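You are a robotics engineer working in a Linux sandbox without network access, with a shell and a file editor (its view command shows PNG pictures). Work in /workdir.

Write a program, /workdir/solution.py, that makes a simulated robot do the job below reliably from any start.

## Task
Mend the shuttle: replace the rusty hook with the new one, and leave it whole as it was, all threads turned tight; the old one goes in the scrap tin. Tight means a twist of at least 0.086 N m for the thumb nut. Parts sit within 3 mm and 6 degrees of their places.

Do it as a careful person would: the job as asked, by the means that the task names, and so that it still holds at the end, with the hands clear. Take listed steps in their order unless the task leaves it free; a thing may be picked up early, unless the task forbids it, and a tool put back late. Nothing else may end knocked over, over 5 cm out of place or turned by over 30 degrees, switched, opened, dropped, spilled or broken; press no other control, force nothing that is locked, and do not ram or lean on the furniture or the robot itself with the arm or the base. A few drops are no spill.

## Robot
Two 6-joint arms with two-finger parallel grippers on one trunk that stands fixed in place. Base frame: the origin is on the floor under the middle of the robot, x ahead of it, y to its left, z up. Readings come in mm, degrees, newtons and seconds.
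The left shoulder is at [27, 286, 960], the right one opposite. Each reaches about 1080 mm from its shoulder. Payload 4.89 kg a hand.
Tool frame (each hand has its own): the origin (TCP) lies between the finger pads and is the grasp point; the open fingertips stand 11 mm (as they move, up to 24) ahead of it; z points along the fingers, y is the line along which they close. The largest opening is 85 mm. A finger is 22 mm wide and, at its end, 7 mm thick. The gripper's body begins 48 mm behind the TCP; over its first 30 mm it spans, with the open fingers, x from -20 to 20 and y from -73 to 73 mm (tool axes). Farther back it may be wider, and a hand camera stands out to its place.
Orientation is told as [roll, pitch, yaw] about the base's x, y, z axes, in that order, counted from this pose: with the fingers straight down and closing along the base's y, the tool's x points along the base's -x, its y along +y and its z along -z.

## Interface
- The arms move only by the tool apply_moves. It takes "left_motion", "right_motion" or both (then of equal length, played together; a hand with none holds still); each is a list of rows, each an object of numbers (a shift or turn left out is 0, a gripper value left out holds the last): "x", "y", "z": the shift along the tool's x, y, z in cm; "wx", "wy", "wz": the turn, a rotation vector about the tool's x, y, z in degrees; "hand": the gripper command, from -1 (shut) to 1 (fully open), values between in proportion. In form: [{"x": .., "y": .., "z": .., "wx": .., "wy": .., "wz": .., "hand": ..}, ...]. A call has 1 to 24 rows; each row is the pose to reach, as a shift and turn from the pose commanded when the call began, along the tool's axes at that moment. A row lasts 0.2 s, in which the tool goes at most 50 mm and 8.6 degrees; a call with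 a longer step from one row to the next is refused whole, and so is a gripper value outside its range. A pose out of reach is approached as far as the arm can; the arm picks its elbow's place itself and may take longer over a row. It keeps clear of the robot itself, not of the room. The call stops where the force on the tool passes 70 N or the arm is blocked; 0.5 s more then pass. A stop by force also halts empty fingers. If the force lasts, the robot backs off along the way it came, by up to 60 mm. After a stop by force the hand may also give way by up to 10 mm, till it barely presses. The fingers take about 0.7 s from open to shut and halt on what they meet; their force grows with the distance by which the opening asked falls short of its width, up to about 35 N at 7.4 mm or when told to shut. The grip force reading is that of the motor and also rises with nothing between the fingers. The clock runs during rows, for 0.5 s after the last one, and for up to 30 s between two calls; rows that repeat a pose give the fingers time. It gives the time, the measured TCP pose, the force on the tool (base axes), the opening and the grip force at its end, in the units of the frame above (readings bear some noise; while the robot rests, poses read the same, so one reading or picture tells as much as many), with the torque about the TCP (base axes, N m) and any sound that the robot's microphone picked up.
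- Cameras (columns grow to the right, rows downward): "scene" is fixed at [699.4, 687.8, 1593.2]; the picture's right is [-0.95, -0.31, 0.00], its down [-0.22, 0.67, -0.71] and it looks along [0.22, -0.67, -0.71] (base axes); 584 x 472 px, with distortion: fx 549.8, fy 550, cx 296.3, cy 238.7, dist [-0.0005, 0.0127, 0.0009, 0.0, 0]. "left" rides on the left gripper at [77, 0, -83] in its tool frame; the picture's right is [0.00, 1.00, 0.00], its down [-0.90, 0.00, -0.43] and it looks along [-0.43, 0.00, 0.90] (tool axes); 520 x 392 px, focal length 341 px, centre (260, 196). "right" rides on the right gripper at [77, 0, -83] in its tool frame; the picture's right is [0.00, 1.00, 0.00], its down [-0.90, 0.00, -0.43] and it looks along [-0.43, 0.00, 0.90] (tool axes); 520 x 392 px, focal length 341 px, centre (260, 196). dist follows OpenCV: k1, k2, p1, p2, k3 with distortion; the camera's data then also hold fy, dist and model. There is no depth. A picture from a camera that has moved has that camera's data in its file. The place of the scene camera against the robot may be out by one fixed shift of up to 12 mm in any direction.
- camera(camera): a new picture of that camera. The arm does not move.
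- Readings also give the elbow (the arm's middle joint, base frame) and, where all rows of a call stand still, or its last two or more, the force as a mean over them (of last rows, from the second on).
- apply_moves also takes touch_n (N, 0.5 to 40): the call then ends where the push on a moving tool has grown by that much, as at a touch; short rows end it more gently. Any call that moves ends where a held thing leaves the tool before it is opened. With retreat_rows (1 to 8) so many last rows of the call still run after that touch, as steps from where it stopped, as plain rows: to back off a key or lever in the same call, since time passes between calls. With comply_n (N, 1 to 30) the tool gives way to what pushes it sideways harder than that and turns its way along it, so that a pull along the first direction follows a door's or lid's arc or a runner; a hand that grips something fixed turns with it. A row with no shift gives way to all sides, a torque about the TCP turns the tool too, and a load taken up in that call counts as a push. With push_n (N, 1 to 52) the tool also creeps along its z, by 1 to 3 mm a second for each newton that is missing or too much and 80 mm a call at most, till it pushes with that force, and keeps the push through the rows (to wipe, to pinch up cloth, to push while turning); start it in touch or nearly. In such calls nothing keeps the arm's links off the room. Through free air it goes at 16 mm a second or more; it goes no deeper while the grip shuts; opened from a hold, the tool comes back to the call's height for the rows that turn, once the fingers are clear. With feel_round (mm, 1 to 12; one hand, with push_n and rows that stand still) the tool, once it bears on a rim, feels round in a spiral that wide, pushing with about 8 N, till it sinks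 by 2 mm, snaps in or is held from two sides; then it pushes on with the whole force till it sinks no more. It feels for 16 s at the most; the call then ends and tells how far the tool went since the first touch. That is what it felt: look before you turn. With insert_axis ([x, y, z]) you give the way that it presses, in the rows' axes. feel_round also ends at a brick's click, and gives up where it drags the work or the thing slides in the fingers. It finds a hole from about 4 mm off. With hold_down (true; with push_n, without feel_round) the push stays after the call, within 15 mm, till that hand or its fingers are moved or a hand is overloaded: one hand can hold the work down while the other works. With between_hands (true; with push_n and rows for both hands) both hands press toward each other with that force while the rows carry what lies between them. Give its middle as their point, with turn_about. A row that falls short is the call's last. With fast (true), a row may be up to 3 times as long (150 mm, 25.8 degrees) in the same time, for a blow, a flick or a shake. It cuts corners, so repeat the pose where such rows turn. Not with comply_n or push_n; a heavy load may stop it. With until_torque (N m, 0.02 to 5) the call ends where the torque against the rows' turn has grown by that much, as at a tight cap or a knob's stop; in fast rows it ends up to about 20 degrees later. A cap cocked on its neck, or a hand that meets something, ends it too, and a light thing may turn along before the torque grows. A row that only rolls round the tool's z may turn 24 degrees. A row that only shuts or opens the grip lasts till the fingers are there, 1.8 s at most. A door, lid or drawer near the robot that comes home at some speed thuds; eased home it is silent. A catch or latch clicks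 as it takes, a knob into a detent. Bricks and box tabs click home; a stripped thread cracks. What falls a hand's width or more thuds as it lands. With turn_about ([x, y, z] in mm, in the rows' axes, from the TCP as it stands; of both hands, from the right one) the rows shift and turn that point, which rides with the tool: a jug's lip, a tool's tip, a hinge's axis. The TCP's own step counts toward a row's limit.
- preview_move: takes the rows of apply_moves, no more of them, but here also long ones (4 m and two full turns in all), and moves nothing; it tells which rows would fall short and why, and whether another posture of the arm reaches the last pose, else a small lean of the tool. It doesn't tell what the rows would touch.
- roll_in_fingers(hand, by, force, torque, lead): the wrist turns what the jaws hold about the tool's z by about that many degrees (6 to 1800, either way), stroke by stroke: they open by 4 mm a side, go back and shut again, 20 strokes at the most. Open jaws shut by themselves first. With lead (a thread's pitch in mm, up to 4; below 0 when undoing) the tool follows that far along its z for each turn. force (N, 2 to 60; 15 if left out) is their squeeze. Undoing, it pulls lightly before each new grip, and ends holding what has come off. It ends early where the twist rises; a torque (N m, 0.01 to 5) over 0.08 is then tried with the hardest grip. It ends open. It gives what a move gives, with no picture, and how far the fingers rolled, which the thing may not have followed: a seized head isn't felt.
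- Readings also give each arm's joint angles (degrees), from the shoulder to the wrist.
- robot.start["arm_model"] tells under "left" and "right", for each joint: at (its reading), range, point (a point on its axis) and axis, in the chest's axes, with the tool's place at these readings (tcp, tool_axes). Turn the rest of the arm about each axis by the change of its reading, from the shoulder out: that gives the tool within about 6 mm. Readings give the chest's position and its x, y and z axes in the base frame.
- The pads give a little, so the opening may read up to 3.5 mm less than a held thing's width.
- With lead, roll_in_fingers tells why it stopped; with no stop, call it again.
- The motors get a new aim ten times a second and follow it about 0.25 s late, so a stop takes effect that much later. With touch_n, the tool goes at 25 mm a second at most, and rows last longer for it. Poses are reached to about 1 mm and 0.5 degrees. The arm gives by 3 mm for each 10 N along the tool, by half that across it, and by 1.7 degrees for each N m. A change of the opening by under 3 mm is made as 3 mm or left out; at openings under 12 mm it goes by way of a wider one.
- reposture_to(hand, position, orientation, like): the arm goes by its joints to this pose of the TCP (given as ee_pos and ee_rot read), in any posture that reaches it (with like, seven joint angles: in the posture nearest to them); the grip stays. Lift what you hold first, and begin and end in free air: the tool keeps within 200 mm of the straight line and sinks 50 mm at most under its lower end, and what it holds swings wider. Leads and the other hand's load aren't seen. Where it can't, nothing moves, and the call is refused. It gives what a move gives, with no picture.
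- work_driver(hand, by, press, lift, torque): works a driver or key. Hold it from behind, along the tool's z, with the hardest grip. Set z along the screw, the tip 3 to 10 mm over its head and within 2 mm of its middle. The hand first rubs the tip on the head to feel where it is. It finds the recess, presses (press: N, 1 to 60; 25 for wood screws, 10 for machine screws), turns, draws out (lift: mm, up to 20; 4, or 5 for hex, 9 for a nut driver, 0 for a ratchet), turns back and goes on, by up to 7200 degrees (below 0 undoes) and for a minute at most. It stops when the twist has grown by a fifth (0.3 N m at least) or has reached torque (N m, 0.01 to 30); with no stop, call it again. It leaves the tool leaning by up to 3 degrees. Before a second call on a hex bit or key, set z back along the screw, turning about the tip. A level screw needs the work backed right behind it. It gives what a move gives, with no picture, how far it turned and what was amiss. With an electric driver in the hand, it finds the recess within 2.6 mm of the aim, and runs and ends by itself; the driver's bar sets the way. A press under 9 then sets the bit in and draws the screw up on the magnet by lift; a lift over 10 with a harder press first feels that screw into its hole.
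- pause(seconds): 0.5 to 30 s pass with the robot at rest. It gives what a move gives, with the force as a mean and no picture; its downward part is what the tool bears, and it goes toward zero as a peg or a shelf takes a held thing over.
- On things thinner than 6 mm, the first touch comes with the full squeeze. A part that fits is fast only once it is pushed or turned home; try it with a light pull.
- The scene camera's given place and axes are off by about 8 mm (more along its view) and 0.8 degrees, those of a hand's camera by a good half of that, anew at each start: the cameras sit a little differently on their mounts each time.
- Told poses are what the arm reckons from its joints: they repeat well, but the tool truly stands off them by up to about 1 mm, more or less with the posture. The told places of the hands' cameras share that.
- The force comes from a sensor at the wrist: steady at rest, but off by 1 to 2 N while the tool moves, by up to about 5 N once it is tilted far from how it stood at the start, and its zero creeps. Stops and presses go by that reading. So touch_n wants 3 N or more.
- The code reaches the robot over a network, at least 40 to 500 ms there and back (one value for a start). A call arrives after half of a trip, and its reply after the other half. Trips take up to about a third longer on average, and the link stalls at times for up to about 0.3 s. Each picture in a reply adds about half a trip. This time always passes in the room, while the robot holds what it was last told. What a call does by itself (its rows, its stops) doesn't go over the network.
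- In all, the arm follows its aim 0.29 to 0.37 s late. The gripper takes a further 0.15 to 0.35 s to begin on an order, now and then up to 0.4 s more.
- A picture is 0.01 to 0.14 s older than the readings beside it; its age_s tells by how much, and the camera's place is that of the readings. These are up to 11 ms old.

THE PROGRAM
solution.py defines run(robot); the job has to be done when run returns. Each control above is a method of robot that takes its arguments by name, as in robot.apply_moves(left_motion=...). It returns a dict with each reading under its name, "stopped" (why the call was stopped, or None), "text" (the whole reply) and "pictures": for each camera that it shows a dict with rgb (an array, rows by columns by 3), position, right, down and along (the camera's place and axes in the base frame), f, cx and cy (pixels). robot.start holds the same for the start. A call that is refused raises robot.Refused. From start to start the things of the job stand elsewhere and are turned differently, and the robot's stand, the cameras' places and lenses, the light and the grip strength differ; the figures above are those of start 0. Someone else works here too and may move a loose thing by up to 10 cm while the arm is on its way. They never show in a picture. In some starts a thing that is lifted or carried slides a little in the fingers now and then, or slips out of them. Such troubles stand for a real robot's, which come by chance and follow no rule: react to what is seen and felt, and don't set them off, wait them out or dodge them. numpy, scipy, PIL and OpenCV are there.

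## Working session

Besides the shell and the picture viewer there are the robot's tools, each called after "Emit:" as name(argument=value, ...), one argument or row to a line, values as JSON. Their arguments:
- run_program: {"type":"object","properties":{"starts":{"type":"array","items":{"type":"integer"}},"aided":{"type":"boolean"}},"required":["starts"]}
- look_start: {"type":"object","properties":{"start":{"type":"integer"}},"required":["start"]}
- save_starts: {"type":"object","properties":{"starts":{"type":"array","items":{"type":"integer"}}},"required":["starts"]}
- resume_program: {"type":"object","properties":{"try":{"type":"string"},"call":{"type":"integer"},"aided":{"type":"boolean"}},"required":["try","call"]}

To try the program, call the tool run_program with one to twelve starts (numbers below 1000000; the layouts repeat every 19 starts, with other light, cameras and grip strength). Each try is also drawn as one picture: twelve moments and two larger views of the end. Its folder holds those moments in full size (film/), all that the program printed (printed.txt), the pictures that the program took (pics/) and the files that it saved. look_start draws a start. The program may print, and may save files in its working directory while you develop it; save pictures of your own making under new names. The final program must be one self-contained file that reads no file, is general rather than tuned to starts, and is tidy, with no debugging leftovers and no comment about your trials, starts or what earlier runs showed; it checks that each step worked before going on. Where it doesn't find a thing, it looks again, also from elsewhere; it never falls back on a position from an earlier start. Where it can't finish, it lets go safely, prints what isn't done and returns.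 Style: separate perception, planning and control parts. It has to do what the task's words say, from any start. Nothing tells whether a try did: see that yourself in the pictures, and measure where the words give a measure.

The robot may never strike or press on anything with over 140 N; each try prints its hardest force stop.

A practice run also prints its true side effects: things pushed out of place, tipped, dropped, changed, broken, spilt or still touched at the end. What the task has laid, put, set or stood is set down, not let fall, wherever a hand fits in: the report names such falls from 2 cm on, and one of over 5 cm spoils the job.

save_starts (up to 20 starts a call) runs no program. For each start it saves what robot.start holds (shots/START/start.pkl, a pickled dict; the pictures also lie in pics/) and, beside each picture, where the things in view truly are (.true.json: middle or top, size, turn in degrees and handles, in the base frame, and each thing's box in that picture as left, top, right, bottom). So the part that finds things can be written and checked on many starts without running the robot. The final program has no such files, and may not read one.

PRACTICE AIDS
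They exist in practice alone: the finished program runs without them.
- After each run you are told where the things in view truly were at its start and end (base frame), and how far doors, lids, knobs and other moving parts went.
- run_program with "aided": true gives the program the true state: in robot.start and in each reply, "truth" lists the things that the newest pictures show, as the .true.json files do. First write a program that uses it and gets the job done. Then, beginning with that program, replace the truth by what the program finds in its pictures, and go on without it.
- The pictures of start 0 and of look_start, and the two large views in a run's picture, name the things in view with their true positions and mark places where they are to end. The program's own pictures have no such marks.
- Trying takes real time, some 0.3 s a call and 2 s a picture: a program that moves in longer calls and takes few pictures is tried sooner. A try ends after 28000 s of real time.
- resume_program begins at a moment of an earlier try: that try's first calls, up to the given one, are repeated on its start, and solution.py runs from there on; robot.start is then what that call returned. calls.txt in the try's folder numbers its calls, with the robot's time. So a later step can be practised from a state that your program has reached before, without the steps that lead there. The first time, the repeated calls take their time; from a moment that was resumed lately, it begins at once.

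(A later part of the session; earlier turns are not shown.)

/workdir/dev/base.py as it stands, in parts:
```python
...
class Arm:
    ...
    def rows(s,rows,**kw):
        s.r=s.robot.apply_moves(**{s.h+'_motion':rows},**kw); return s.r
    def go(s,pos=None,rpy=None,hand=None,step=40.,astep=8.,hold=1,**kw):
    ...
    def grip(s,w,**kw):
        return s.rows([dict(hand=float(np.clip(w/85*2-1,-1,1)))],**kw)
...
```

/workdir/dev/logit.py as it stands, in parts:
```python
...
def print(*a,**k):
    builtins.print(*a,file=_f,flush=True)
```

```bash
cd /workdir; for s in 2 7 13 15 16; do echo "=== $s"; grep -v "fingers rolled" runs/015_start$s/log.txt | cut -c1-200 | grep -n -B9 -A2 "SLIPPED" | head -34; done
```

```text
=== 2
112-ON nutA
113-   hover nut None
114-   scene truth [('new hook', [695.0, -150.0, 841.0], 0), ('wound bobbin', [542.0, -340.0, 746.0], 0), ('thumb nut', [581.0, -193.0, 746.0], 0), ('bobbin case', [543.0, -384.0, 748.0], 0), ('shuttle co
115-MOVED nut [ 542. -300.  746.] [581.0, -193.0, 746.0] -91.0
116-      >> 967.0 ['stopped in row 4 (right hand): the force on the tool passed its limit at 70 N (the readings are from after the']
117-   hover nut ([581.0, -193.0, 746.0], -91.0, 0)
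118-   gripped 969.8 [ 582.5 -193.8  825. ] [ 0.2  0.  89.7] F [-0.8, 0.1, 1.3] w 0.0 33.5
119-   lifted 972.4 [ 582.6 -193.9  854.5] [ 0.2  0.  89.7] F [-0.2, -0.4, 0.4] w 0.0 33.6
120-   held lift nut [ -0.9   1.2 108.5] (-91.0, 0) 0.0
121:SLIPPED nut lift [ 582.6 -193.9  854.5] {'name': 'thumb nut', 'centre': [581.0, -193.0, 746.0], 'size': [18.0, 18.0, 12.0], 'yaw': -91.0, 'tilt': 0, 'foot_top_z': [740.0, 752.0]}
122-   scene truth [('new hook', [695.0, -150.0, 841.0], 0), ('race ring', [695.0, -151.0, 843.0], 0), ('wound bobbin', [542.0, -340.0, 746.0], 0), ('thumb nut', [581.0, -193.0, 746.0], 0), ('bobbin case'
123-   hover nut ([581.0, -193.0, 746.0], -91.0, 0)
124-   gripped 985.7 [ 585.  -193.6  820.1] [-4.8  0.2 89.5] F [-0.3, -0.9, 1.8] w 0.0 33.6
125-   lifted 988.2 [ 584.7 -193.5  850.4] [ 0.   0.4 89.6] F [-0.7, -0.5, 1.2] w 0.0 33.9
126-   held lift nut [ -1.2   3.7 104.4] (-91.0, 0) 0.0
127:SLIPPED nut lift [ 584.7 -193.5  850.4] {'name': 'thumb nut', 'centre': [581.0, -193.0, 746.0], 'size': [18.0, 18.0, 12.0], 'yaw': -91.0, 'tilt': 0, 'foot_top_z': [740.0, 752.0]}
128-   scene truth [('new hook', [695.0, -150.0, 841.0], 0), ('race ring', [696.0, -151.0, 843.0], 0), ('wound bobbin', [542.0, -340.0, 746.0], 0), ('thumb nut', [581.0, -193.0, 746.0], 0), ('bobbin case'
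129-      >> 998.4 ['stopped in row 4 (right hand): the force on the tool passed its limit at 70 N (the readings are from after the']
130-   hover nut ([581.0, -193.0, 746.0], -91.0, 0)
131-   gripped 1000.7 [ 580.9 -192.5  822.8] [ 0.2 -0.1 89.8] F [-0.4, -0.1, 0.5] w 0.0 31.1
132-   lifted 1003.3 [ 580.8 -192.6  852.7] [-0.1  0.4 89.8] F [-0.3, -0.8, 0.6] w 0.0 31.0
133-   held lift nut [ -0.3  -0.  106.7] (-91.0, 0) 0.0
134:SLIPPED nut lift [ 580.8 -192.6  852.7] {'name': 'thumb nut', 'centre': [581.0, -193.0, 746.0], 'size': [18.0, 18.0, 12.0], 'yaw': -91.0, 'tilt': 0, 'foot_top_z': [740.0, 752.0]}
135-   scene truth [('new hook', [698.0, -150.0, 841.0], 0), ('race ring', [699.0, -150.0, 843.0], 0), ('wound bobbin', [542.0, -340.0, 746.0], 0), ('thumb nut', [581.0, -193.0, 746.0], 0), ('bobbin case'
136-ABORT slips
=== 7
84-   pushed (want 864.1) 693.8 [ 645.2 -100.3  865.6] [-0.1 -0.5 89.7] F [0.2, -0.4, 1.0] w 22.8 36.5
85-   fitted new ([645.0, -100.0, 841.0], -18.0, 0)
86-ON ring
87-   hover ring ([493.0, -130.0, 744.0], -86.0, 0)
88-   gripped 720.9 [ 493.  -130.1  761.8] [-0.3  0.1 90. ] F [0.8, 0.4, 0.8] w 50.2 36.5
89-   lifted 723.5 [ 493.4 -129.8  791.4] [ 0.1 -0.2 90. ] F [0.6, -0.5, -0.7] w 50.2 35.8
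90-   held lift ring [-0.7  0.4 17.4] (-86.0, 1) 50.2
91-      >> 725.3 ['stopped in row 4 (right hand): the held thing left the tool; the commanded pose is now the measured one']
92-   held carry ring [ 28.6 151.2 155.9] (-84.0, 0) 0.0
93:SLIPPED ring carry [ 645.5 -100.4  899.6] {'name': 'race ring', 'centre': [494.0, -129.0, 744.0], 'size': [94.0, 50.0, 8.0], 'yaw': -84.0, 'tilt': 0, 'foot_top_z': [740.0, 748.0]}
94-   scene truth [('new hook', [645.0, -100.0, 841.0], 0), ('race ring', [494.0, -129.0, 744.0], 0), ('rusty hook', [776.0, 205.0, 751.0], 0), ('scrap tin', None, None), ('cream sewing machine', [714.0,
95-   hover ring ([511.0, -63.0, 744.0], -82.0, 0)
96-MOVED ring [ 494. -129.  744.] [511.0, -63.0, 744.0] -82.0
97-      >> 745.8 ['stopped in row 5 (right hand): the force on the tool passed its limit at 70 N (the readings are from after the']
98-   hover ring ([515.0, -47.0, 744.0], -82.0, 0)
99-MOVED ring [511. -63. 744.] [515.0, -47.0, 744.0] -82.0
100-      >> 750.7 ['stopped in row 5 (right hand): the force on the tool passed its limit at 70 N (the readings are from after the']
101-   hover ring ([515.0, -47.0, 744.0], -82.0, 0)
102-   gripped 754.2 [514.9 -47.7 818. ] [-0.1  0.2 89.9] F [1.2, 0.2, 0.5] w 0.0 29.6
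103-   lifted 756.8 [515.  -47.5 847.7] [ 0.2 -0.2 89.9] F [1.1, 0.2, 0.0] w 0.0 30.1
104-   held lift ring [ -0.1  -0.4 103.7] (-82.0, 0) 0.0
105:SLIPPED ring lift [515.  -47.5 847.7] {'name': 'race ring', 'centre': [515.0, -47.0, 744.0], 'size': [94.0, 50.0, 8.0], 'yaw': -82.0, 'tilt': 0, 'foot_top_z': [740.0, 748.0]}
106-   scene truth [('race ring', [515.0, -47.0, 744.0], 0), ('rusty hook', [776.0, 205.0, 751.0], 0), ('scrap tin', None, None), ('cream sewing machine', [715.0, -240.0, 807.0], 0), ('scrap tin', [776.0,
107-      >> 768.0 ['stopped in row 5 (right hand): the force on the tool passed its limit at 70 N (the readings are from after the']
108-   hover ring ([515.0, -47.0, 744.0], -82.0, 0)
109-   gripped 771.3 [515.1 -46.2 817.3] [ 0.3  0.2 89.8] F [0.9, -0.2, 0.7] w 0.0 29.5
110-   lifted 774.0 [515.  -46.3 847.3] [-0.1 -0.2 89.8] F [0.8, 0.3, 0.1] w 0.0 29.4
111-   held lift ring [  1.1   0.2 103.3] (-82.0, 0) 0.0
112:SLIPPED ring lift [515.  -46.3 847.3] {'name': 'race ring', 'centre': [515.0, -47.0, 744.0], 'size': [94.0, 50.0, 8.0], 'yaw': -82.0, 'tilt': 0, 'foot_top_z': [740.0, 748.0]}
113-   scene truth [('race ring', [515.0, -47.0, 744.0], 0), ('rusty hook', [776.0, 205.0, 751.0], 0), ('scrap tin', None, None), ('cream sewing machine', [715.0, -240.0, 807.0], 0), ('scrap tin', [776.0,
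114-ABORT slips
=== 13
84-   pushed (want 864.1) 682.7 [ 745.6 -149.8  863.9] [ 0.5  0.  89.6] F [-3.7, -0.9, 3.9] w 23.0 28.9
85-   fitted new ([745.0, -150.0, 841.0], -88.0, 0)
86-ON ring
87-   hover ring ([592.0, -179.0, 744.0], -86.0, 0)
88-   gripped 709.4 [ 592.2 -178.8  761.7] [-0.2  0.1 90. ] F [-0.7, 0.2, 0.2] w 49.9 29.0
89-   lifted 712.0 [ 591.7 -178.7  792. ] [ 0.2 -0.2 90. ] F [-1.7, 0.3, -1.6] w 49.9 29.0
90-   held lift ring [ 0.4  0.6 18. ] (-86.0, 1) 49.9
91-      >> 715.8 ['heard: thud', 'stopped in row 5 (right hand): the held thing left the tool; the commanded pose is now the measured one']
92-   held carry ring [ 19.3 109.2 156.3] (-103.0, 0) 0.0
93:SLIPPED ring carry [ 745.2 -150.   900.3] {'name': 'race ring', 'centre': [636.0, -169.0, 744.0], 'size': [94.0, 50.0, 8.0], 'yaw': -103.0, 'tilt': 0, 'foot_top_z': [740.0, 748.0]}
94-   scene truth [('new hook', [745.0, -150.0, 841.0], 0), ('race ring', [636.0, -169.0, 744.0], 0), ('rusty hook', [827.0, 198.0, 751.0], 0), ('scrap tin', None, None), ('cream sewing machine', [814.0,
95-      >> 728.3 ['stopped in row 5 (right hand): the force on the tool passed its limit at 70 N (the readings are from after the']
96-   hover ring ([636.0, -169.0, 744.0], -103.0, 0)
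97-   gripped 732.1 [ 648.1 -168.2  841. ] [-2.8  0.1 89.9] F [-0.8, -0.3, 0.0] w 0.0 21.3
98-   lifted 734.7 [ 647.4 -168.4  871.2] [ 0.2  0.  89.9] F [-1.9, -0.5, 0.0] w 0.0 21.3
99-   held lift ring [  0.6  11.  127.2] (-103.0, 0) 0.0
100:SLIPPED ring lift [ 647.4 -168.4  871.2] {'name': 'race ring', 'centre': [636.0, -169.0, 744.0], 'size': [94.0, 50.0, 8.0], 'yaw': -103.0, 'tilt': 0, 'foot_top_z': [740.0, 748.0]}
101-   scene truth [('new hook', [742.0, -150.0, 841.0], 0), ('race ring', [636.0, -169.0, 744.0], 0), ('thumb nut', [592.0, -261.0, 746.0], 0), ('rusty hook', [827.0, 198.0, 751.0], 0), ('scrap tin', Non
102-      >> 746.3 ['stopped in row 5 (right hand): the force on the tool passed its limit at 70 N (the readings are from after the']
--
108-      >> 755.8 ['stopped in row 5 (right hand): the force on the tool passed its limit at 70 N (the readings are from after the']
109-   hover ring ([619.0, -171.0, 744.0], -103.0, 0)
110-MOVED ring [ 624. -170.  744.] [619.0, -171.0, 744.0] -103.0
111-      >> 760.7 ['stopped in row 5 (right hand): the force on the tool passed its limit at 70 N (the readings are from after the']
112-   hover ring ([614.0, -172.0, 744.0], -101.0, 0)
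113-MOVED ring [ 619. -171.  744.] [614.0, -172.0, 744.0] -101.0
114-   gripped 767.6 [ 632.6 -171.4  825.1] [-2.2 -0.3 89.5] F [6.2, 1.2, 14.5] w 53.4 7.4
115-   lifted 770.2 [ 629.5 -171.6  849.4] [ 0.1  0.2 89.5] F [-1.5, -1.1, 0.5] w 34.7 5.6
116-   held lift ring [  0.2  15.3 105.4] (-101.0, 0) 34.7
117:SLIPPED ring lift [ 629.5 -171.6  849.4] {'name': 'race ring', 'centre': [614.0, -172.0, 744.0], 'size': [94.0, 50.0, 8.0], 'yaw': -101.0, 'tilt': 0, 'foot_top_z': [740.0, 748.0]}
118-   scene truth [('new hook', [708.0, -148.0, 841.0], 0), ('race ring', [614.0, -172.0, 744.0], 0), ('thumb nut', [592.0, -261.0, 746.0], 0), ('rusty hook', [827.0, 198.0, 751.0], 0), ('scrap tin', Non
119-ABORT slips
=== 15
41-   down 497.8 [ 691.9 -259.7  767.5] [ 0.1 -0.4 90. ] F [-0.6, 0.0, 0.4] w 18.1 35.6
42-   put nut ([692.0, -261.0, 746.0], -89.0, 0)
43-OFF ring
44-   hover ring ([845.0, -150.0, 843.0], -90.0, 0)
45-   gripped 509.1 [ 845.  -150.2  862.2] [-0.3  0.2 85.6] F [-0.3, 0.1, 2.6] w 49.6 34.7
46-   lifted 511.6 [ 845.2 -150.2  891.6] [ 0.1 -0.1 85.6] F [-0.2, -0.3, -1.1] w 49.6 34.5
47-   held lift ring [-0.2 -0.8 18.6] (-90.0, 0) 49.6
48-      >> 514.3 ['stopped in row 5 (right hand): the held thing left the tool; the commanded pose is now the measured one']
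49-   held carry ring None None 0.0
50:SLIPPED ring carry [ 692.  -180.4  792.6] None
51-   scene truth [('new hook', [888.0, -35.0, 747.0], 0), ('race ring', [792.0, -161.0, 849.0], 0), ('wound bobbin', [692.0, -341.0, 746.0], 0), ('thumb nut', [692.0, -261.0, 746.0], 0), ('bobbin case',
52-   hover ring ([792.0, -161.0, 849.0], -87.0, 0)
--
57-   down 541.8 [ 691.9 -180.3  762.8] [ 0.3 -0.2 89.7] F [0.0, -0.2, -0.1] w 48.9 32.3
58-   put ring ([692.0, -180.0, 744.0], -78.0, 0)
59-OFF old
60-   hover old ([845.0, -150.0, 841.0], -90.0, 0)
61-   gripped 567.8 [ 844.8 -150.1  864.9] [-0.1  0.  90. ] F [-2.5, -0.3, 0.3] w 22.8 34.3
62-   lifted 570.3 [ 844.9 -150.1  894.1] [-0.2  0.  90. ] F [0.0, -0.1, -0.8] w 22.8 34.9
63-   held lift old [-0.1 -0.  23.1] (-90.0, 0) 22.8
64-      >> 571.5 ['stopped in row 3 (right hand): the held thing left the tool; the commanded pose is now the measured one']
65-   held carry old [  84.6 -220.1   52. ] (57.0, 180) 0.0
66:SLIPPED old carry [692.1 -95.  799.4] {'name': 'rusty hook', 'centre': [912.0, -180.0, 747.0], 'size': [40.0, 38.0, 15.0], 'yaw': 57.0, 'tilt': 180, 'foot_top_z': [740.0, 755.0]}
67-   scene truth [('new hook', [888.0, -35.0, 747.0], 0), ('race ring', [692.0, -180.0, 744.0], 0), ('wound bobbin', [692.0, -341.0, 746.0], 0), ('bobbin case', [692.0, -385.0, 748.0], 0), ('rusty hook'
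68-ABORT slipped old {'name': 'rusty hook', 'centre': [912.0, -180.0, 747.0], 'size': [40.0, 38.0, 15.0], 'yaw': 57.0, 'tilt': 180, 'foot_top_z': [740.0, 755.0]}
=== 16
41-   down 527.9 [ 692.4 -210.2  766.3] [ 0.1 -0.3 90. ] F [-0.4, -0.2, 1.2] w 18.0 37.6
42-   put nut ([692.0, -210.0, 746.0], -90.0, 0)
43-OFF ring
44-   hover ring ([845.0, -100.0, 843.0], -90.0, 0)
45-   gripped 541.4 [ 845.5 -100.   860.9] [ 0.  -0.1 86.1] F [-0.3, -0.7, 0.6] w 50.0 37.7
46-   lifted 544.0 [845.1 -99.8 890.7] [ 0.  -0.1 86.1] F [-0.4, -0.1, -1.1] w 50.0 37.9
47-   held lift ring [ 0.2  0.1 17.7] (-90.0, 0) 50.0
48-      >> 550.2 ['stopped in row 6 (right hand): the held thing left the tool; the commanded pose is now the measured one']
49-   held carry ring [ 0.3 -5.9 48.5] (-83.0, 0) 38.8
50:SLIPPED ring carry [ 692.  -129.8  792.5] {'name': 'race ring', 'centre': [698.0, -130.0, 744.0], 'size': [94.0, 50.0, 8.0], 'yaw': -83.0, 'tilt': 0, 'foot_top_z': [740.0, 748.0]}
51-   scene truth [('new hook', [878.0, 141.0, 747.0], 0), ('race ring', [698.0, -130.0, 744.0], 0), ('thumb nut', [692.0, -210.0, 746.0], 0), ('bobbin case', [692.0, -335.0, 748.0], 0), ('shuttle cover'
52-   hover ring ([698.0, -130.0, 744.0], -83.0, 0)
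--
65-   down 623.5 [692.4 -45.1 769.6] [-0.1  0.  90. ] F [-0.3, -0.1, 1.2] w 22.8 37.7
66-   put old ([692.0, -45.0, 747.0], -90.0, 0)
67-plan old right [90, -90] 0
68-   hover old ([735.0, 28.0, 747.0], -89.0, 0)
69-MOVED old [692. -45. 747.] [735.0, 28.0, 747.0] -89.0
70-   hover old ([735.0, 28.0, 747.0], -89.0, 0)
71-   gripped 647.8 [734.6  28.  778.7] [-0.1  0.2 89.8] F [0.1, 1.4, 2.4] w 0.0 28.0
72-   lifted 650.5 [734.9  28.  808.2] [ 0.2 -0.1 89.8] F [-0.5, 0.0, 0.1] w 0.0 30.4
73-   held lift old [-0.9  5.7 61.2] (-92.0, 0) 0.0
74:SLIPPED old lift [734.9  28.  808.2] {'name': 'rusty hook', 'centre': [729.0, 29.0, 747.0], 'size': [40.0, 38.0, 15.0], 'yaw': -92.0, 'tilt': 0, 'foot_top_z': [740.0, 755.0]}
75-   scene truth [('new hook', [878.0, 141.0, 747.0], 0), ('race ring', [692.0, -130.0, 744.0], 0), ('wound bobbin', [692.0, -289.0, 746.0], 0), ('thumb nut', [692.0, -210.0, 746.0], 0), ('thumb nut', [
76-   hover old ([729.0, 29.0, 747.0], -92.0, 0)
77-   gripped 666.5 [729.7  29.3 785.8] [ 0.  -0.1 90.2] F [-0.2, -0.3, 3.1] w 0.0 27.5
78-   lifted 669.1 [729.4  28.8 814.9] [ 0.1 -0.1 90.2] F [-0.3, -0.2, -0.2] w 0.0 27.7
79-   held lift old [-4.1 16.3 67.9] (-104.0, 0) 0.0
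80:SLIPPED old lift [729.4  28.8 814.9] {'name': 'rusty hook', 'centre': [713.0, 33.0, 747.0], 'size': [40.0, 38.0, 15.0], 'yaw': -104.0, 'tilt': 0, 'foot_top_z': [740.0, 755.0]}
81-   scene truth [('new hook', [878.0, 141.0, 747.0], 0), ('race ring', [692.0, -130.0, 744.0], 0), ('wound bobbin', [692.0, -289.0, 746.0], 0), ('thumb nut', [692.0, -210.0, 746.0], 0), ('thumb nut', [
82-   hover old ([713.0, 33.0, 747.0], -104.0, 0)
83-   gripped 684.3 [712.6  33.3 785.8] [ 0.  -0.2 90.1] F [0.3, 0.2, 3.1] w 0.0 28.0
84-      >> 685.5 ['stopped in row 3 (right hand): the held thing left the tool; the commanded pose is now the measured one']
85-   lifted 685.5 [712.4  33.4 795. ] [ 0.1 -0.2 90.1] F [-0.3, 0.2, 0.2] w 0.0 30.9
```

```bash
cd /workdir; grep -h "MOVED" runs/015_*/log.txt; for s in 2 3 4 5 6 7 8 12 13 15 16 18; do echo "=== $s"; grep "held [lc]" runs/015_start$s/log.txt | awk '{k=$3; $1="";$2="";$3=""; printf "%s:%s|", k, $0} END{print ""}' | sed 's/  */ /g' | python3 -c "
import sys,re
it=sys.stdin.read().strip().strip('|').split('|')
o=[]
for a,b in zip(it[::2],it[1::2]):
    f=lambda s:[float(x) for x in re.findall(r'-?\d+\.?\d*',s.split(':')[1])]
    A,B=f(a),f(b)
    if len(A)<6 or len(B)<6: o.append(a+'>'+b); continue
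    if abs(A[0])>1.6 or abs(B[0])>1.6 or abs(A[2]-B[2])>1.5 or A[4]>1 or B[4]>1: o.append(a+' >'+b.split(':')[1])
print('\n'.join(o))
"; done
```

```text
MOVED old [592.   4. 747.] [589.0, 82.0, 748.0] -92.0
MOVED old [589.  82. 748.] [589.0, 86.0, 747.0] -91.0
MOVED ring [ 636. -169.  744.] [633.0, -169.0, 744.0] -103.0
MOVED ring [ 633. -169.  744.] [624.0, -170.0, 744.0] -103.0
MOVED ring [ 624. -170.  744.] [619.0, -171.0, 744.0] -103.0
MOVED ring [ 619. -171.  744.] [614.0, -172.0, 744.0] -101.0
MOVED old [692. -45. 747.] [735.0, 28.0, 747.0] -89.0
MOVED nut [ 543. -260.  746.] [542.0, -300.0, 746.0] -87.0
MOVED nut [ 542. -300.  746.] [581.0, -193.0, 746.0] -91.0
MOVED ring [ 494. -129.  744.] [511.0, -63.0, 744.0] -82.0
MOVED ring [511. -63. 744.] [515.0, -47.0, 744.0] -82.0
=== 2
nut: [ -0.9 1.2 108.5] (-91.0, 0) 0.0 > [ -1.2 3.7 104.4] (-91.0, 0) 0.0
=== 3
old: [-0.6 1. 22.2] (-90.0, 1) 24.0 > [-1.9 1.4 23. ] (-20.0, 0) 24.0
=== 4
old: [-0.1 0.1 22.1] (-90.0, 0) 23.9 > [ 99.8 -204.7 56.4] (-113.0, 0) 0.0
new: [ 7.3 -0.2 24.4] (103.0, 0) 23.9 > [ 7.2 0. 24.5] (103.0, 1) 23.9
bobbin: [ 1.5 0.3 19.1] (-67.0, 1) 18.6 > [ 2. 0.4 19.9] (-67.0, 1) 18.6
cover: [-0.3 -0.3 25.8] (-90.0, 0) 58.1 > [-0.2 0.3 29.3] (-90.0, 0) 58.1
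=== 5
old: [ 3.9 -0.2 24.4] (-90.0, 0) 24.0 > [ 3.9 -0.2 24.5] (-74.0, 0) 24.0
=== 6

=== 7
ring: [-0.7 0.4 17.4] (-86.0, 1) 50.2 > [ 28.6 151.2 155.9] (-84.0, 0) 0.0
=== 8
new: [ 2.3 -0.2 24.5] (-29.0, 1) 24.1 > [ 2.5 0.2 24.3] (-40.0, 0) 24.1
=== 12
cover: [-0.8 0.1 25. ] (-90.0, 0) 58.0 > [350.1 147.7 160.5] (-91.0, 0) 0.0
=== 13
new: [ 0.2 -0.2 22.5] (93.0, 0) 23.0 > [ 2.6 0.2 21.8] (-87.0, 0) 23.0
ring: [ 0.4 0.6 18. ] (-86.0, 1) 49.9 > [ 19.3 109.2 156.3] (-103.0, 0) 0.0
ring: [ 0.6 11. 127.2] (-103.0, 0) 0.0 > [ 0.2 15.3 105.4] (-101.0, 0) 34.7
=== 15
bobbin: [ 1. -0.2 19.3] (-84.0, 2) 19.2 > [ 0.9 -0.5 19.8] (-69.0, 2) 19.2
nut: [ 1.3 0.5 21.1] (-19.0, 1) 18.1 > [ 1.7 -0.1 21.3] (-89.0, 1) 18.1
ring: [-0.2 -0.8 18.6] (-90.0, 0) 49.6>ring: None None 0.0
old: [-0.1 -0. 23.1] (-90.0, 0) 22.8 > [ 84.6 -220.1 52. ] (57.0, 180) 0.0
=== 16
case: [ 0.2 0.2 18.8] (-90.0, 1) 24.8 > [ 0.1 0.1 16.8] (-76.0, 0) 24.0
ring: [ 0.2 0.1 17.7] (-90.0, 0) 50.0 > [ 0.3 -5.9 48.5] (-83.0, 0) 38.8
old: [-0.9 5.7 61.2] (-92.0, 0) 0.0 > [-4.1 16.3 67.9] (-104.0, 0) 0.0
=== 18
cover: [-0.6 -0.4 25.2] (-90.0, 1) 58.1 > [-0.7 -0.6 34.6] (-90.0, 1) 58.1
nut: [ 1.2 0.2 20.1] (-10.0, 2) 18.1 > [ 0.7 -0.4 19.9] (-89.0, 1) 18.1
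new: [ 5.1 0.1 24.3] (111.0, 0) 24.1 > [ 5.6 0.1 24.8] (96.0, 0) 24.1
```

```bash
cd /workdir; for s in 4 12; do echo "=== $s"; grep -v "fingers rolled" runs/015_start$s/log.txt | cut -c1-170 | grep -B6 -A4 "SLIPPED" | head -34; done; echo; sed -n 50,58p runs/015_start15/log.txt | cut -c1-170; for s in 3 4 5 6 8 12 18; do echo "=== $s"; grep -E "torque |felt|machine \[|press |touch |snap|force on|fitted" runs/015_start$s/log.txt | grep -v "machine \[0. 0.\] -90" | grep -v rolled | sed 's/  */ /g' | cut -c1-95 | awk '/press /{print $1,$3,$4,$5,$(NF-3); next}{print}' | tr '\n' ';'; echo; done
```

```text
=== 4
   hover old ([691.0, -95.0, 747.0], -90.0, 0)
   gripped 634.0 [690.9 -94.6 769.8] [ -0.1  -0.2 -70. ] F [0.2, 0.1, 0.4] w 23.9 28.6
   lifted 636.7 [690.9 -95.  800.1] [  0.1   0.1 -70. ] F [-0.1, 0.3, -0.6] w 23.9 29.6
   held lift old [-0.1  0.1 22.1] (-90.0, 0) 23.9
      >> 641.0 ['heard: thud', 'stopped in row 6 (left hand): the held thing left the tool; the commanded pose is now the measured one']
   held carry old [  99.8 -204.7   56.4] (-113.0, 0) 0.0
SLIPPED old carry [831.6 191.2 803.9] {'name': 'rusty hook', 'centre': [731.0, -13.0, 747.0], 'size': [40.0, 38.0, 15.0], 'yaw': -113.0, 'tilt': 0, 'foot_top_z': [740.0, 
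   scene truth [('race ring', [692.0, -180.0, 744.0], 0), ('wound bobbin', [692.0, -340.0, 746.0], 0), ('thumb nut', [692.0, -260.0, 746.0], 0), ('thumb nut', [692.0, -30
   hover old ([731.0, -13.0, 747.0], -113.0, 0)
   gripped 666.0 [730.9 -13.2 770.4] [ -0.1   0.  -70.2] F [-0.3, 0.0, 0.3] w 23.6 28.9
   lifted 668.7 [730.5 -12.9 799.8] [ -0.1   0.  -70.2] F [0.0, -0.3, -1.2] w 23.6 28.7
=== 12
   hover cover ([593.0, -386.0, 760.0], -90.0, 0)
   gripped 1303.2 [ 593.  -386.2  785. ] [ 0.1  0.  90. ] F [0.5, 1.5, -0.1] w 58.0 30.8
   lifted 1306.7 [ 593.1 -385.8  830. ] [ 0.1  0.  90. ] F [0.7, 1.4, -0.3] w 58.0 30.5
   held lift cover [-0.8  0.1 25. ] (-90.0, 0) 58.0
      >> 1308.3 ['stopped in row 3 (right hand): the held thing left the tool; the commanded pose is now the measured one']
   held carry cover [350.1 147.7 160.5] (-91.0, 0) 0.0
SLIPPED cover carry [745.4 -50.2 921.4] {'name': 'shuttle cover', 'centre': [598.0, -400.0, 760.0], 'size': [104.0, 58.0, 40.0], 'yaw': -91.0, 'tilt': 0, 'foot_top_z': [7
   scene truth [('new hook', [745.0, -50.0, 841.0], 0), ('race ring', [745.0, -50.0, 843.0], 0), ('thumb nut', [745.0, -12.0, 853.0], 0), ('thumb nut', [745.0, -88.0, 853
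   hover cover ([598.0, -400.0, 760.0], -91.0, 0)
   gripped 1331.3 [ 598.5 -399.8  785.5] [ 0.  -0.2 89.9] F [0.3, 0.9, 0.4] w 58.5 30.6
   lifted 1334.8 [ 597.8 -399.6  830.8] [ 0.  -0.2 89.9] F [0.2, 1.2, -0.7] w 58.5 30.5

   hover ring ([845.0, -150.0, 843.0], -90.0, 0)
   gripped 509.1 [ 845.  -150.2  862.2] [-0.3  0.2 85.6] F [-0.3, 0.1, 2.6] w 49.6 34.7
   lifted 511.6 [ 845.2 -150.2  891.6] [ 0.1 -0.1 85.6] F [-0.2, -0.3, -1.1] w 49.6 34.5
   held lift ring [-0.2 -0.8 18.6] (-90.0, 0) 49.6
      >> 514.3 ['stopped in row 5 (right hand): the held thing left the tool; the commanded pose is now the measured one']
   held carry ring None None 0.0
SLIPPED ring carry [ 692.  -180.4  792.6] None
   scene truth [('new hook', [888.0, -35.0, 747.0], 0), ('race ring', [792.0, -161.0, 849.0], 0), ('wound bobbin', [692.0, -341.0, 746.0], 0), ('thumb nut', [692.0, -261.
   hover ring ([792.0, -161.0, 849.0], -87.0, 0)
=== 3
 fitted new ([745.0, -100.0, 841.0], -119.0, 0); fitted ring ([745.0, -100.0, 843.0], -90.0, 0); torque 0.05 [0.01, 0.04, 0.04, 0.05, 0.06, 0.04, 0.07, 0.04, 0.03, 0.03] 18.0; fitted nut ([745.0, -62.0, 853.0], -125.0, 0); torque 0.0 [0.09, 0.08, 0.12, 0.13, 0.14, 0.21] 16.8; fitted nut ([745.0, -138.0, 853.0], -130.0, 0); fitted bobbin ([745.0, -100.0, 855.0], -77.0, 0); felt 1277.9 [ 745. -100.3 877.4] [ 0.4 -1.5 77.9] F [-1.0, 0.6, 2.6] w 24.0 41.5; fitted case ([745.0, -101.0, 858.0], -89.0, 0); touch 1288.4 [745.4 -99.8 890. ] [ 0. 0. 89.9] F [-0.9, 0.1, 1.8] w 0.0 32.3;press [745.7 -99.5 889.6] 12.2]; >> 1293.3 ['heard: snap'];press [745.6 -99.7 888.5] 18.6]; fitted cover ([745.0, -100.0, 851.0], -89.0, 0); touch 1339.9 [744.8 -99.9 896.2] [-0.4 0.1 89.7] F [-1.1, 0.0, 1.6] w 0.0 31.6;press [745.2 -99.9 895.3] 19.7]; >> 1344.9 ['heard: snap'];press [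 744.7 -100. 28.2];
=== 4
 fitted new ([845.0, -150.0, 841.0], 102.0, 0); fitted ring ([845.0, -150.0, 843.0], -90.0, 0); torque -0.02 [0.01, 0.06, 0.04, 0.06, 0.1, 0.07, 0.1, 0.07, 0.07, 0.03] 16.7; fitted nut ([845.0, -112.0, 853.0], -117.0, 0); torque 0.015 [0.035, 0.035, 0.035, 0.075, 0.085, 0.065, 0.115, 0.115, 0.065, 0.065] 17.5; fitted nut ([845.0, -188.0, 853.0], -143.0, 0); fitted bobbin ([845.0, -150.0, 855.0], -67.0, 0); felt 1322.8 [ 845.1 -149.7 876.9] [-0.3 0.1 89.6] F [0.0, 0.5, 2.2] w 24.7 28.5; fitted case ([845.0, -150.0, 858.0], -90.0, 0); touch 1333.3 [ 845.7 -150.4 889.4] [-0.4 0. 89.9] F [-0.7, 1.0, 1.1] w 0.0 19.1;press [ 846. -150.4 13.1]; >> 1338.4 ['heard: snap'];press [ 845.9 -150.5 18.5]; felt 1393.1 [ 843.1 -151.9 880.9] [ 0.8 0.2 90.3] F [-5.7, -3.0, 9.6] w 58.1 28.6;
=== 5
 fitted new ([795.0, -151.0, 841.0], 60.0, 0); fitted ring ([795.0, -150.0, 843.0], -89.0, 0); torque -0.03 [0.11, 0.13, 0.15] 16.8; fitted nut ([795.0, -112.0, 853.0], -123.0, 0); torque 0.01 [0.03, 0.05, 0.04, 0.04, 0.04, 0.07, 0.08, 0.09, 0.13, 0.12] 16.8; fitted nut ([795.0, -188.0, 853.0], -124.0, 0); fitted bobbin ([795.0, -150.0, 855.0], -51.0, 0); fitted case ([795.0, -150.0, 858.0], -90.0, 0); touch 1259.2 [ 795.2 -150.3 889.2] [ 0. 0.1 89.8] F [0.7, 0.2, 1.8] w 0.0 27.7;press [ 795.4 -150.1 12.0]; >> 1264.2 ['heard: snap'];press [ 795.5 -150.1 19.3]; fitted cover ([795.0, -150.0, 851.0], -90.0, 0); touch 1312.6 [ 795.1 -150.2 895. ] [ 0. -0.1 90. ] F [0.4, -0.4, 0.0] w 0.0 27.9;press [ 795.2 -150. 20.1]; >> 1317.6 ['heard: snap'];press [ 794.5 -150.4 28.8];
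=== 6
 fitted new ([645.0, -100.0, 841.0], -162.0, 0); fitted ring ([645.0, -99.0, 843.0], -90.0, 0); torque -0.01 [0.02, 0.04, 0.04, 0.05, 0.01, 0.03, -0.03, -0.05, -0.05, -0.13] 17.1; fitted nut ([645.0, -62.0, 853.0], -108.0, 0); torque 0.025 [0.025, 0.035, 0.045, 0.075, 0.075, 0.035, 0.085, 0.075, 0.025, 0.005] 18.0; fitted nut ([645.0, -138.0, 853.0], -122.0, 0); fitted bobbin ([645.0, -100.0, 855.0], -68.0, 0); felt 1185.9 [644.9 -99.4 876.6] [-0.4 0.8 89.9] F [-1.4, 0.1, 2.4] w 24.8 44.2; fitted case ([645.0, -100.0, 858.0], -90.0, 0); touch 1194.3 [645.6 -99.8 889.2] [ 0.2 0. 89.9] F [-1.1, 0.2, 2.0] w 0.0 34.3;press [645.8 -99.7 888.8] 11.8]; >> 1198.9 ['heard: snap'];press [645.8 -99.7 887.7] 18.5]; felt 1250.5 [645. -99. 876.7] [ 0.1 0.4 91. ] F [4.0, -6.1, 6.6] w 58.0 43.5; fitted cover ([645.0, -100.0, 851.0], -89.0, 0); touch 1259.9 [645.6 -99.7 894.8] [-0.3 0.1 90.1] F [-1.2, 0.1, 1.5] w 0.0 33.9;press [646. -99.9 894.3] 19.7]; >> 1264.4 ['heard: snap'];press [ 645.8 -100.4 27.4];
=== 8
 fitted new ([795.0, -50.0, 841.0], -41.0, 0); fitted ring ([795.0, -50.0, 843.0], -90.0, 0); torque 0.0 [0.04, 0.06, 0.06, 0.03, 0.01, -0.02, -0.03, -0.08, -0.05, 0.02] 16.8; fitted nut ([795.0, -12.0, 853.0], -104.0, 0); torque 0.015 [0.045, 0.035, 0.055, 0.045, 0.085, 0.085, 0.085, 0.065, 0.155] 16.8; fitted nut ([795.0, -88.0, 853.0], -121.0, 0); felt 1144.7 [793.7 -49.1 873.5] [-0.1 0.2 90.1] F [0.2, -0.5, 0.3] w 18.8 39.5; fitted bobbin ([794.0, -50.0, 855.0], -67.0, 0); felt 1180.9 [793.2 -50.3 877.5] [-1.7 -0.2 88.8] F [-0.1, -0.3, 0.6] w 24.9 39.8; fitted case ([794.0, -50.0, 858.0], -91.0, 0); touch 1189.6 [794.8 -49.9 888.4] [ 0. 0. 90.4] F [-0.5, -1.1, 0.6] w 0.0 30.0;press [795.6 -49.8 888. 12.1]; >> 1194.1 ['heard: snap'];press [795.4 -49.6 886.7] 20.0]; fitted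 cover ([795.0, -50.0, 851.0], -89.0, 0); touch 1232.3 [795.4 -49.7 894.1] [ 0.1 -0.2 89.8] F [0.2, -0.3, -0.1] w 0.0 29.9; >> 1234.5 ['heard: snap'];press [795.2 -49.7 892.3] 20.8];
=== 12
 fitted new ([745.0, -50.0, 841.0], -47.0, 0); fitted ring ([745.0, -50.0, 843.0], -90.0, 0); torque 0.0 [0.03, 0.03, 0.04, -0.01, 0.02, -0.07, -0.03, -0.02, -0.07, 0.01] 16.8; fitted nut ([745.0, -12.0, 853.0], -103.0, 0); torque 0.045 [0.015, 0.005, 0.015, 0.045, 0.005, 0.045, 0.015, 0.005, -0.005, -0.025] 18.0; fitted nut ([745.0, -88.0, 853.0], -117.0, 0); fitted bobbin ([745.0, -50.0, 855.0], -73.0, 0); fitted case ([745.0, -50.0, 858.0], -90.0, 0); touch 1282.1 [745.1 -49.6 889.6] [-0.3 -0.1 90. ] F [0.3, 1.1, 0.7] w 0.0 21.4;press [745.3 -49.4 889.1] 11.9]; >> 1287.0 ['heard: snap'];press [745.1 -49.5 888. 21.5]; fitted cover ([745.0, -50.0, 851.0], -90.0, 0); touch 1363.1 [744.7 -50.2 895.3] [ 0.1 -0.1 90. ] F [0.2, 1.0, 1.3] w 0.0 20.7;press [745. -49.8 894.4] 19.5]; >> 1368.0 ['heard: snap'];press [744.5 -50.2 893.5] 28.8];
=== 18
 fitted new ([795.0, -50.0, 841.0], 96.0, 0); fitted ring ([795.0, -51.0, 843.0], -90.0, 0); torque -0.025 [0.055, 0.055, 0.065, 0.065, 0.055, 0.025, 0.015, -0.035, 0.005, -0.015] 17.8; fitted nut ([795.0, -12.0, 853.0], -111.0, 0); torque -0.03 [0.05, 0.08, 0.09, 0.1, 0.1, 0.12, 0.12, 0.11, 0.15] 16.6; fitted nut ([795.0, -88.0, 853.0], -121.0, 0); fitted bobbin ([795.0, -51.0, 855.0], -68.0, 0); fitted case ([795.0, -50.0, 858.0], -90.0, 0); touch 1192.6 [795. -50.3 889.1] [ 0. -0.1 89.7] F [0.1, 0.6, 1.0] w 0.0 31.0;press [795.4 -50.1 888.6] 12.3]; >> 1197.2 ['heard: snap'];press [795.3 -50.2 887.3] 19.7]; felt 1235.6 [794.5 -52.4 877.5] [-1. -0.2 90.2] F [0.2, 1.7, 2.0] w 58.1 40.6; fitted cover ([795.0, -50.0, 851.0], -90.0, 0); touch 1244.6 [795.6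 -49.7 894.8] [ 0.1 0.3 90.1] F [-0.6, 0.6, 0.6] w 0.0 31.0;press [796. -49.7 893.5] 19.2]; >> 1249.2 ['heard: snap'];press [795.5 -49.7 893. 27.9];
```

```bash
cd /workdir; grep -n "roll_in" runs/015_start6/calls.txt | cut -c1-200; sed -n 262,275p runs/015_start6/calls.txt | cut -c1-200; grep -A8 "ON nut" runs/015_start6/log.txt | cut -c1-150 | head -0; grep -B5 "torque " runs/015_start6/log.txt | cut -c1-150; cat dev/base.py
```

```text
75:75 177.8 s roll_in_fingers
76:76 252.4 s roll_in_fingers
77:77 283.4 s roll_in_fingers
93:93 384.0 s roll_in_fingers
94:94 458.9 s roll_in_fingers
95:95 490.2 s roll_in_fingers
246:246 779.2 s roll_in_fingers
247:247 840.4 s roll_in_fingers
248:248 865.1 s roll_in_fingers
293:293 996.2 s roll_in_fingers
294:294 1058.5 s roll_in_fingers
295:295 1082.6 s roll_in_fingers
262 886.0 s apply_moves
263 888.1 s pause
264 888.9 s apply_moves
265 891.0 s pause
266 891.9 s apply_moves
267 893.9 s pause
268 894.8 s apply_moves
269 896.8 s pause
270 897.7 s apply_moves
271 899.9 s pause
272 900.7 s apply_moves
273 901.8 s apply_moves
274 903.3 s apply_moves
275 908.3 s apply_moves
   machine [0. 0.] -90.0
   over 711.0 [645.1 -61.9 885.5] [ 0.3  0.  90. ] F [-0.8, 0.4, 0.8] w 18.0 44.0
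   pushed (want 877.3) 714.6 [645.1 -61.9 876.6] [ 0.2  0.  90. ] F [-2.3, -0.3, 4.8] w 18.0 43.5
      >> 779.2 ['fingers rolled: 1120.0', 'strokes: 7']
      >> 840.4 ['fingers rolled: 900.0', 'strokes: 6']
      >> 865.1 ['fingers rolled: 130.0', 'strokes: 3', 'stopped: the twist at the wrist rose to the torque asked for']
   torque -0.01 [0.02, 0.04, 0.04, 0.05, 0.01, 0.03, -0.03, -0.05, -0.05, -0.13] 17.1
--
   machine [0. 0.] -90.0
   over 926.7 [ 644.8 -138.3  885.8] [-0.1 -0.1 89.8] F [-0.8, 0.3, 0.8] w 18.0 43.9
   pushed (want 877.3) 930.2 [ 644.9 -138.1  876.5] [-0.1 -0.1 89.9] F [-2.2, 0.1, 5.3] w 18.0 43.0
      >> 996.2 ['fingers rolled: 1130.0', 'strokes: 7']
      >> 1058.5 ['fingers rolled: 900.0', 'strokes: 6']
      >> 1082.6 ['fingers rolled: 130.0', 'strokes: 3', 'stopped: the twist at the wrist rose to the torque asked for']
   torque 0.025 [0.025, 0.035, 0.045, 0.075, 0.075, 0.035, 0.085, 0.075, 0.025, 0.005] 18.0
import numpy as np, cv2, time
from scipy.spatial.transform import Rotation as Rot
R0 = np.diag([-1.0, 1.0, -1.0])
def rot_of(rpy): return Rot.from_euler('xyz', rpy, degrees=True).as_matrix() @ R0
def rpy_of(R): return Rot.from_matrix(R @ R0).as_euler('xyz', degrees=True)
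def ray(p, u, v):
    d = np.array(p['along']) + np.array(p['right'])*(u-p['cx'])/p['f'] + np.array(p['down'])*(v-p['cy'])/p.get('fy',p['f'])
    return d
def on_plane(p,u,v,z):
    d=ray(p,u,v); o=np.array(p['position']); return o+d*(z-o[2])/d[2]
def project(p,X):
    d=np.asarray(X,float)-np.array(p['position'])
    z=d@np.array(p['along'])
    return np.stack([p['cx']+p['f']*(d@np.array(p['right']))/z, p['cy']+p.get('fy',p['f'])*(d@np.array(p['down']))/z],-1)
class Arm:
    def __init__(s, robot, hand):
        s.robot=robot; s.h=hand; s.r=robot.start
    @property
    def pos(s): return np.array(s.r[s.h+'_ee_pos'],float)
    @property
    def R(s): return rot_of(s.r[s.h+'_ee_rot'])
    def show(s,tag=''):
        r=s.r;h=s.h
        print(tag,'t',r['time_s'],r[h+'_ee_pos'],r[h+'_ee_rot'],'F',r[h+'_ft_force'],'T',r[h+'_wrist_torque'],'w',r[h+'_width'],'g',r[h+'_finger_force'],'stop',(r['stopped'] or '')[:60])
    def rows(s,rows,**kw):
        s.r=s.robot.apply_moves(**{s.h+'_motion':rows},**kw); return s.r
    def go(s,pos=None,rpy=None,hand=None,step=40.,astep=8.,hold=1,**kw):
        pos=s.pos if pos is None else np.array(pos,float)
        R1=s.R if rpy is None else rot_of(rpy)
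        while True:
            d=s.R.T@(pos-s.pos); w=Rot.from_matrix(s.R.T@R1).as_rotvec(degrees=True)
            n=max(1,int(np.ceil(max(np.linalg.norm(d)/step,np.linalg.norm(w)/astep))))
            m=min(n,24-hold)
            rows=[]
            for i in list(range(1,m+1))+[m]*hold:
                a=i/n
                row=dict(x=d[0]*a/10,y=d[1]*a/10,z=d[2]*a/10,wx=w[0]*a,wy=w[1]*a,wz=w[2]*a)
                row={k:float(v) for k,v in row.items()}
                if hand is not None: row['hand']=hand
                rows.append(row)
            s.rows(rows,**kw)
            if m==n or s.r['stopped']: return s.r
    def grip(s,w,**kw):
        return s.rows([dict(hand=float(np.clip(w/85*2-1,-1,1)))],**kw)
    def pic(s,cam=None):
        cam=cam or s.h
        r=s.robot.camera(camera=cam); return r['pictures'][cam]
def extra(r):
    keys=('time_s','left_','right_','chest','left joints','right joints','stops so far')
    print('   >>',[l for l in r['text'].split('\n') if not l.startswith(keys) and 'changed by as much' not in l])
def truth(robot,names,cam='right'):
    for t in robot.camera(camera=cam)['truth']:
        if any(n in t['name'] for n in names): print('   ',t['name'],t.get('centre'),t['yaw'],t.get('tilt'))
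def fine(A,pos,rpy=None,n=3,tol=0.25):
    for k in range(n):
        e=np.array(pos)-A.pos
        print('      fine',np.round(e,1),A.r[A.h+'_ee_rot'])
        if np.linalg.norm(e[:2])<tol: break
        A.go(pos,rpy,hold=1)
```

```bash
cd /workdir; cat > dev/p_tight.py <<'E'
def run(robot):
    A=Arm(robot,'right')
    def st(tag,look=True):
        r=A.r; y=''
        if look:
            y=[(t['centre'],t['yaw']) for t in robot.camera(camera='right')['truth'] if 'nut' in t['name'] and t['centre'][2]>800]
        print(tag,r['right_ee_pos'],r['right_ee_rot'],r['right_ft_force'],r['right_wrist_torque'],r['right_width'],y,[l for l in r['text'].split('\n') if 'heard' in l])
    def pause(t=1.0): A.r=robot.pause(seconds=t)
    pause(); st('open')
    A.grip(0); pause(); st('shut')
    for k in range(12):
        A.rows([{'wz':4.}]); q=A.r['right_wrist_torque'][2]; pause(); st('%d %.2f'%(k,q))
    A.grip(30); pause(); st('open')
E
cat dev/base.py dev/p_tight.py > solution.py
```

```text
(no output)
```

Emit:
resume_program(
  try="015_start6",
  call=248,
  aided=true,
)

```text
start 6: the program ran to its end; ended at 903 s after 44 calls; force stops 0; side effects: none; picture: runs/016_start6/film.png
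truly, at the start (base frame, mm): new hook middle [697.0, 31.0, 747.0], turned 18.0 degrees; shuttle cover middle [645.0, -100.0, 850.0], turned -90.0 degrees; scrap tin top [730.0, 144.0, 744.0], turned 64.0 degrees; cream sewing machine middle [714.0, -240.0, 807.0], turned -90.0 degrees; scrap tin middle [730.0, 144.0, 751.0], turned 64.0 degrees
truly, at the end (base frame, mm): new hook middle [645.0, -100.0, 841.0], turned -162.0 degrees; race ring middle [645.0, -99.0, 843.0], turned -90.0 degrees; wound bobbin middle [492.0, -290.0, 746.0], turned -69.0 degrees; thumb nut middle [645.0, -62.0, 853.0], turned -122.0 degrees; thumb nut middle [493.0, -249.0, 746.0], turned -90.0 degrees; bobbin case middle [492.0, -335.0, 748.0], turned -90.0 degrees; shuttle cover middle [492.0, -434.0, 760.0], turned -90.0 degrees; rusty hook middle [729.0, 144.0, 751.0], turned 180.0 degrees; scrap tin top [730.0, 144.0, 744.0], turned 64.0 degrees; cream sewing machine middle [714.0, -240.0, 807.0], turned -90.0 degrees; scrap tin middle [730.0, 144.0, 751.0], turned 64.0 degrees
open [644.9, -62.5, 874.5] [0.0, 0.2, -54.0] [0.0, 0.0, 0.4] [0.0, -0.03, -0.02] 27.6 [([645.0, -62.0, 853.0], -100.0)] []
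shut [644.9, -62.5, 874.6] [0.0, 0.2, -54.0] [-0.2, 0.2, 0.6] [-0.04, -0.04, -0.01] 18.0 [([645.0, -62.0, 853.0], -100.0)] []
0 0.12 [644.9, -62.5, 874.6] [0.0, 0.2, -58.1] [-0.2, 0.0, 0.8] [-0.03, -0.06, 0.03] 18.0 [([645.0, -62.0, 853.0], -104.0)] []
1 0.17 [644.9, -62.5, 874.5] [0.0, 0.2, -62.2] [0.8, 0.7, 0.6] [-0.1, -0.02, 0.04] 18.0 [([645.0, -62.0, 853.0], -108.0)] []
2 0.18 [644.9, -62.4, 874.5] [0.0, 0.2, -66.2] [0.1, 0.6, 0.4] [-0.13, 0.12, 0.0] 18.0 [([645.0, -62.0, 853.0], -110.0)] []
3 0.10 [644.9, -62.4, 874.5] [-0.1, 0.2, -70.4] [0.0, 0.5, 0.9] [-0.06, 0.05, -0.03] 18.0 [([645.0, -62.0, 853.0], -110.0)] []
4 0.07 [644.9, -62.3, 874.5] [-0.1, 0.2, -74.2] [-1.9, 0.2, 1.4] [-0.02, -0.18, -0.01] 17.7 [([645.0, -62.0, 853.0], -110.0)] []
5 0.01 [644.9, -62.3, 874.5] [-0.1, 0.2, -78.2] [0.9, 0.6, 0.5] [-0.02, -0.07, -0.04] 17.7 [([645.0, -62.0, 853.0], -110.0)] []
6 -0.07 [644.9, -62.3, 874.5] [-0.1, 0.2, -82.2] [0.0, 0.6, 0.7] [-0.07, -0.09, -0.12] 17.1 [([645.0, -62.0, 853.0], -110.0)] []
7 0.10 [644.9, -62.3, 874.5] [-0.1, 0.2, -86.2] [-0.3, 0.3, 0.7] [-0.03, -0.09, 0.01] 16.7 [([645.0, -62.0, 853.0], -110.0)] []
8 0.20 [644.9, -62.2, 874.5] [-0.1, 0.2, -90.1] [-1.5, -0.2, 1.3] [-0.11, -0.25, 0.06] 16.7 [([645.0, -62.0, 853.0], -112.0)] []
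9 0.28 [644.9, -62.2, 874.4] [0.0, 0.2, -94.0] [0.1, 1.0, 0.5] [-0.08, -0.06, 0.07] 16.7 [([645.0, -62.0, 853.0], -115.0)] []
10 0.26 [644.9, -62.1, 874.4] [0.0, 0.2, -97.9] [-1.5, 0.8, 1.0] [-0.05, -0.11, 0.14] 16.7 [([645.0, -62.0, 853.0], -118.0)] []
11 0.34 [644.9, -62.0, 874.4] [0.0, 0.2, -101.9] [-0.2, 0.4, 0.2] [0.09, -0.01, 0.14] 16.7 [([645.0, -62.0, 853.0], -122.0)] []
open [644.9, -62.0, 874.5] [0.0, 0.2, -102.4] [-0.6, 0.0, 0.5] [-0.02, -0.11, -0.01] 29.4 [([645.0, -62.0, 853.0], -122.0)] []
```

```bash
cd /workdir; cat > dev/p_tight.py <<'E'
def run(robot):
    A=Arm(robot,'right')
    def st(tag,look=True):
        r=A.r; y=''
        if look:
            y=[t['yaw'] for t in robot.camera(camera='right')['truth'] if 'nut' in t['name'] and t['centre'][2]>800]
        print(tag,r['right_ee_rot'][2],r['right_ft_force'],r['right_wrist_torque'][2],r['right_width'],y,[l for l in r['text'].split('\n') if 'heard' in l],(r['stopped'] or '')[:70])
    A.grip(0); st('shut')
    for tq in (0.12,0.16,0.16,0.2):
        A.rows([{'wz':1.5*(i+1)} for i in range(24)],until_torque=tq); st('until %.2f'%tq)
        A.grip(28); A.go(None,[0,0,A.r['right_ee_rot'][2]+45],hold=1); A.grip(0); st('regrip',False)
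    for k in range(12):
        A.rows([{'wz':4.},{'wz':8.}]); st('%d'%k)
    A.grip(30)
E
cat dev/base.py dev/p_tight.py > solution.py
```

```text
(no output)
```

Emit:
resume_program(
  try="015_start6",
  call=248,
  aided=true,
)

```text
start 6: the program ran to its end; ended at 911 s after 47 calls; force stops 0; side effects: none; picture: runs/017_start6/film.png
truly, at the start (base frame, mm): new hook middle [697.0, 31.0, 747.0], turned 18.0 degrees; shuttle cover middle [645.0, -100.0, 850.0], turned -90.0 degrees; scrap tin top [730.0, 144.0, 744.0], turned 64.0 degrees; cream sewing machine middle [714.0, -240.0, 807.0], turned -90.0 degrees; scrap tin middle [730.0, 144.0, 751.0], turned 64.0 degrees
truly, at the end (base frame, mm): new hook middle [645.0, -100.0, 841.0], turned -162.0 degrees; race ring middle [645.0, -99.0, 843.0], turned -90.0 degrees; wound bobbin middle [492.0, -290.0, 746.0], turned -69.0 degrees; thumb nut middle [645.0, -62.0, 853.0], turned -130.0 degrees; thumb nut middle [493.0, -249.0, 746.0], turned -90.0 degrees; bobbin case middle [492.0, -335.0, 748.0], turned -90.0 degrees; shuttle cover middle [492.0, -434.0, 760.0], turned -90.0 degrees; rusty hook middle [729.0, 144.0, 751.0], turned 180.0 degrees; scrap tin top [730.0, 144.0, 744.0], turned 64.0 degrees; cream sewing machine middle [714.0, -240.0, 807.0], turned -90.0 degrees; scrap tin middle [730.0, 144.0, 751.0], turned 64.0 degrees
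shut -54.0 [-0.3, 0.0, 0.4] 0.0 18.0 [-100.0] [] 
until 0.12 -55.1 [0.1, 0.7, 0.3] -0.11 18.0 [-101.0] [] stopped in row 3 (right hand): the torque grew by the amount asked; th
regrip -10.0 [-0.4, -0.4, 1.1] 0.0 18.0  [] 
until 0.16 -13.2 [-1.2, -0.4, 1.7] -0.12 18.0 [-104.0] [] stopped in row 3 (right hand): the torque grew by the amount asked; th
regrip 32.0 [-0.3, 0.3, 0.6] -0.01 18.0  [] 
until 0.16 30.3 [-0.9, -0.3, 0.9] -0.13 18.0 [-106.0] [] stopped in row 3 (right hand): the torque grew by the amount asked; th
regrip 75.5 [-1.1, 0.3, 0.7] -0.01 18.0  [] 
until 0.20 45.9 [-0.3, 0.0, 0.6] -0.15 16.7 [-111.0] [] stopped in row 21 (right hand): the torque grew by the amount asked; t
regrip 91.1 [-3.3, -0.4, 1.7] -0.01 16.7  [] 
0 83.8 [-0.7, 0.4, 1.0] 0.28 16.7 [-117.0] [] 
1 76.0 [-0.5, 0.1, 0.8] 0.34 16.7 [-123.0] [] 
2 68.0 [0.1, -0.4, 0.7] 0.36 17.1 [-129.0] [] 
3 59.6 [0.2, 0.4, 0.6] 0.23 17.7 [-129.0] [] 
4 51.4 [-0.2, 0.5, 0.9] 0.19 18.0 [-130.0] [] 
5 43.4 [0.1, 0.4, 0.4] 0.06 17.7 [-130.0] [] 
6 35.2 [-1.2, 0.0, 0.8] -0.03 17.1 [-130.0] [] 
7 27.4 [-0.8, 0.0, 1.6] 0.2 16.7 [-130.0] [] 
8 19.8 [-0.8, -0.5, 1.0] 0.3 17.1 [-130.0] [] 
9 12.0 [-0.9, -0.6, 0.9] 0.24 17.7 [-130.0] [] 
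10 3.7 [-0.4, -0.9, 0.8] 0.1 18.0 [-130.0] [] 
11 -4.6 [-0.6, -0.9, 0.8] 0.05 17.7 [-130.0] []
```

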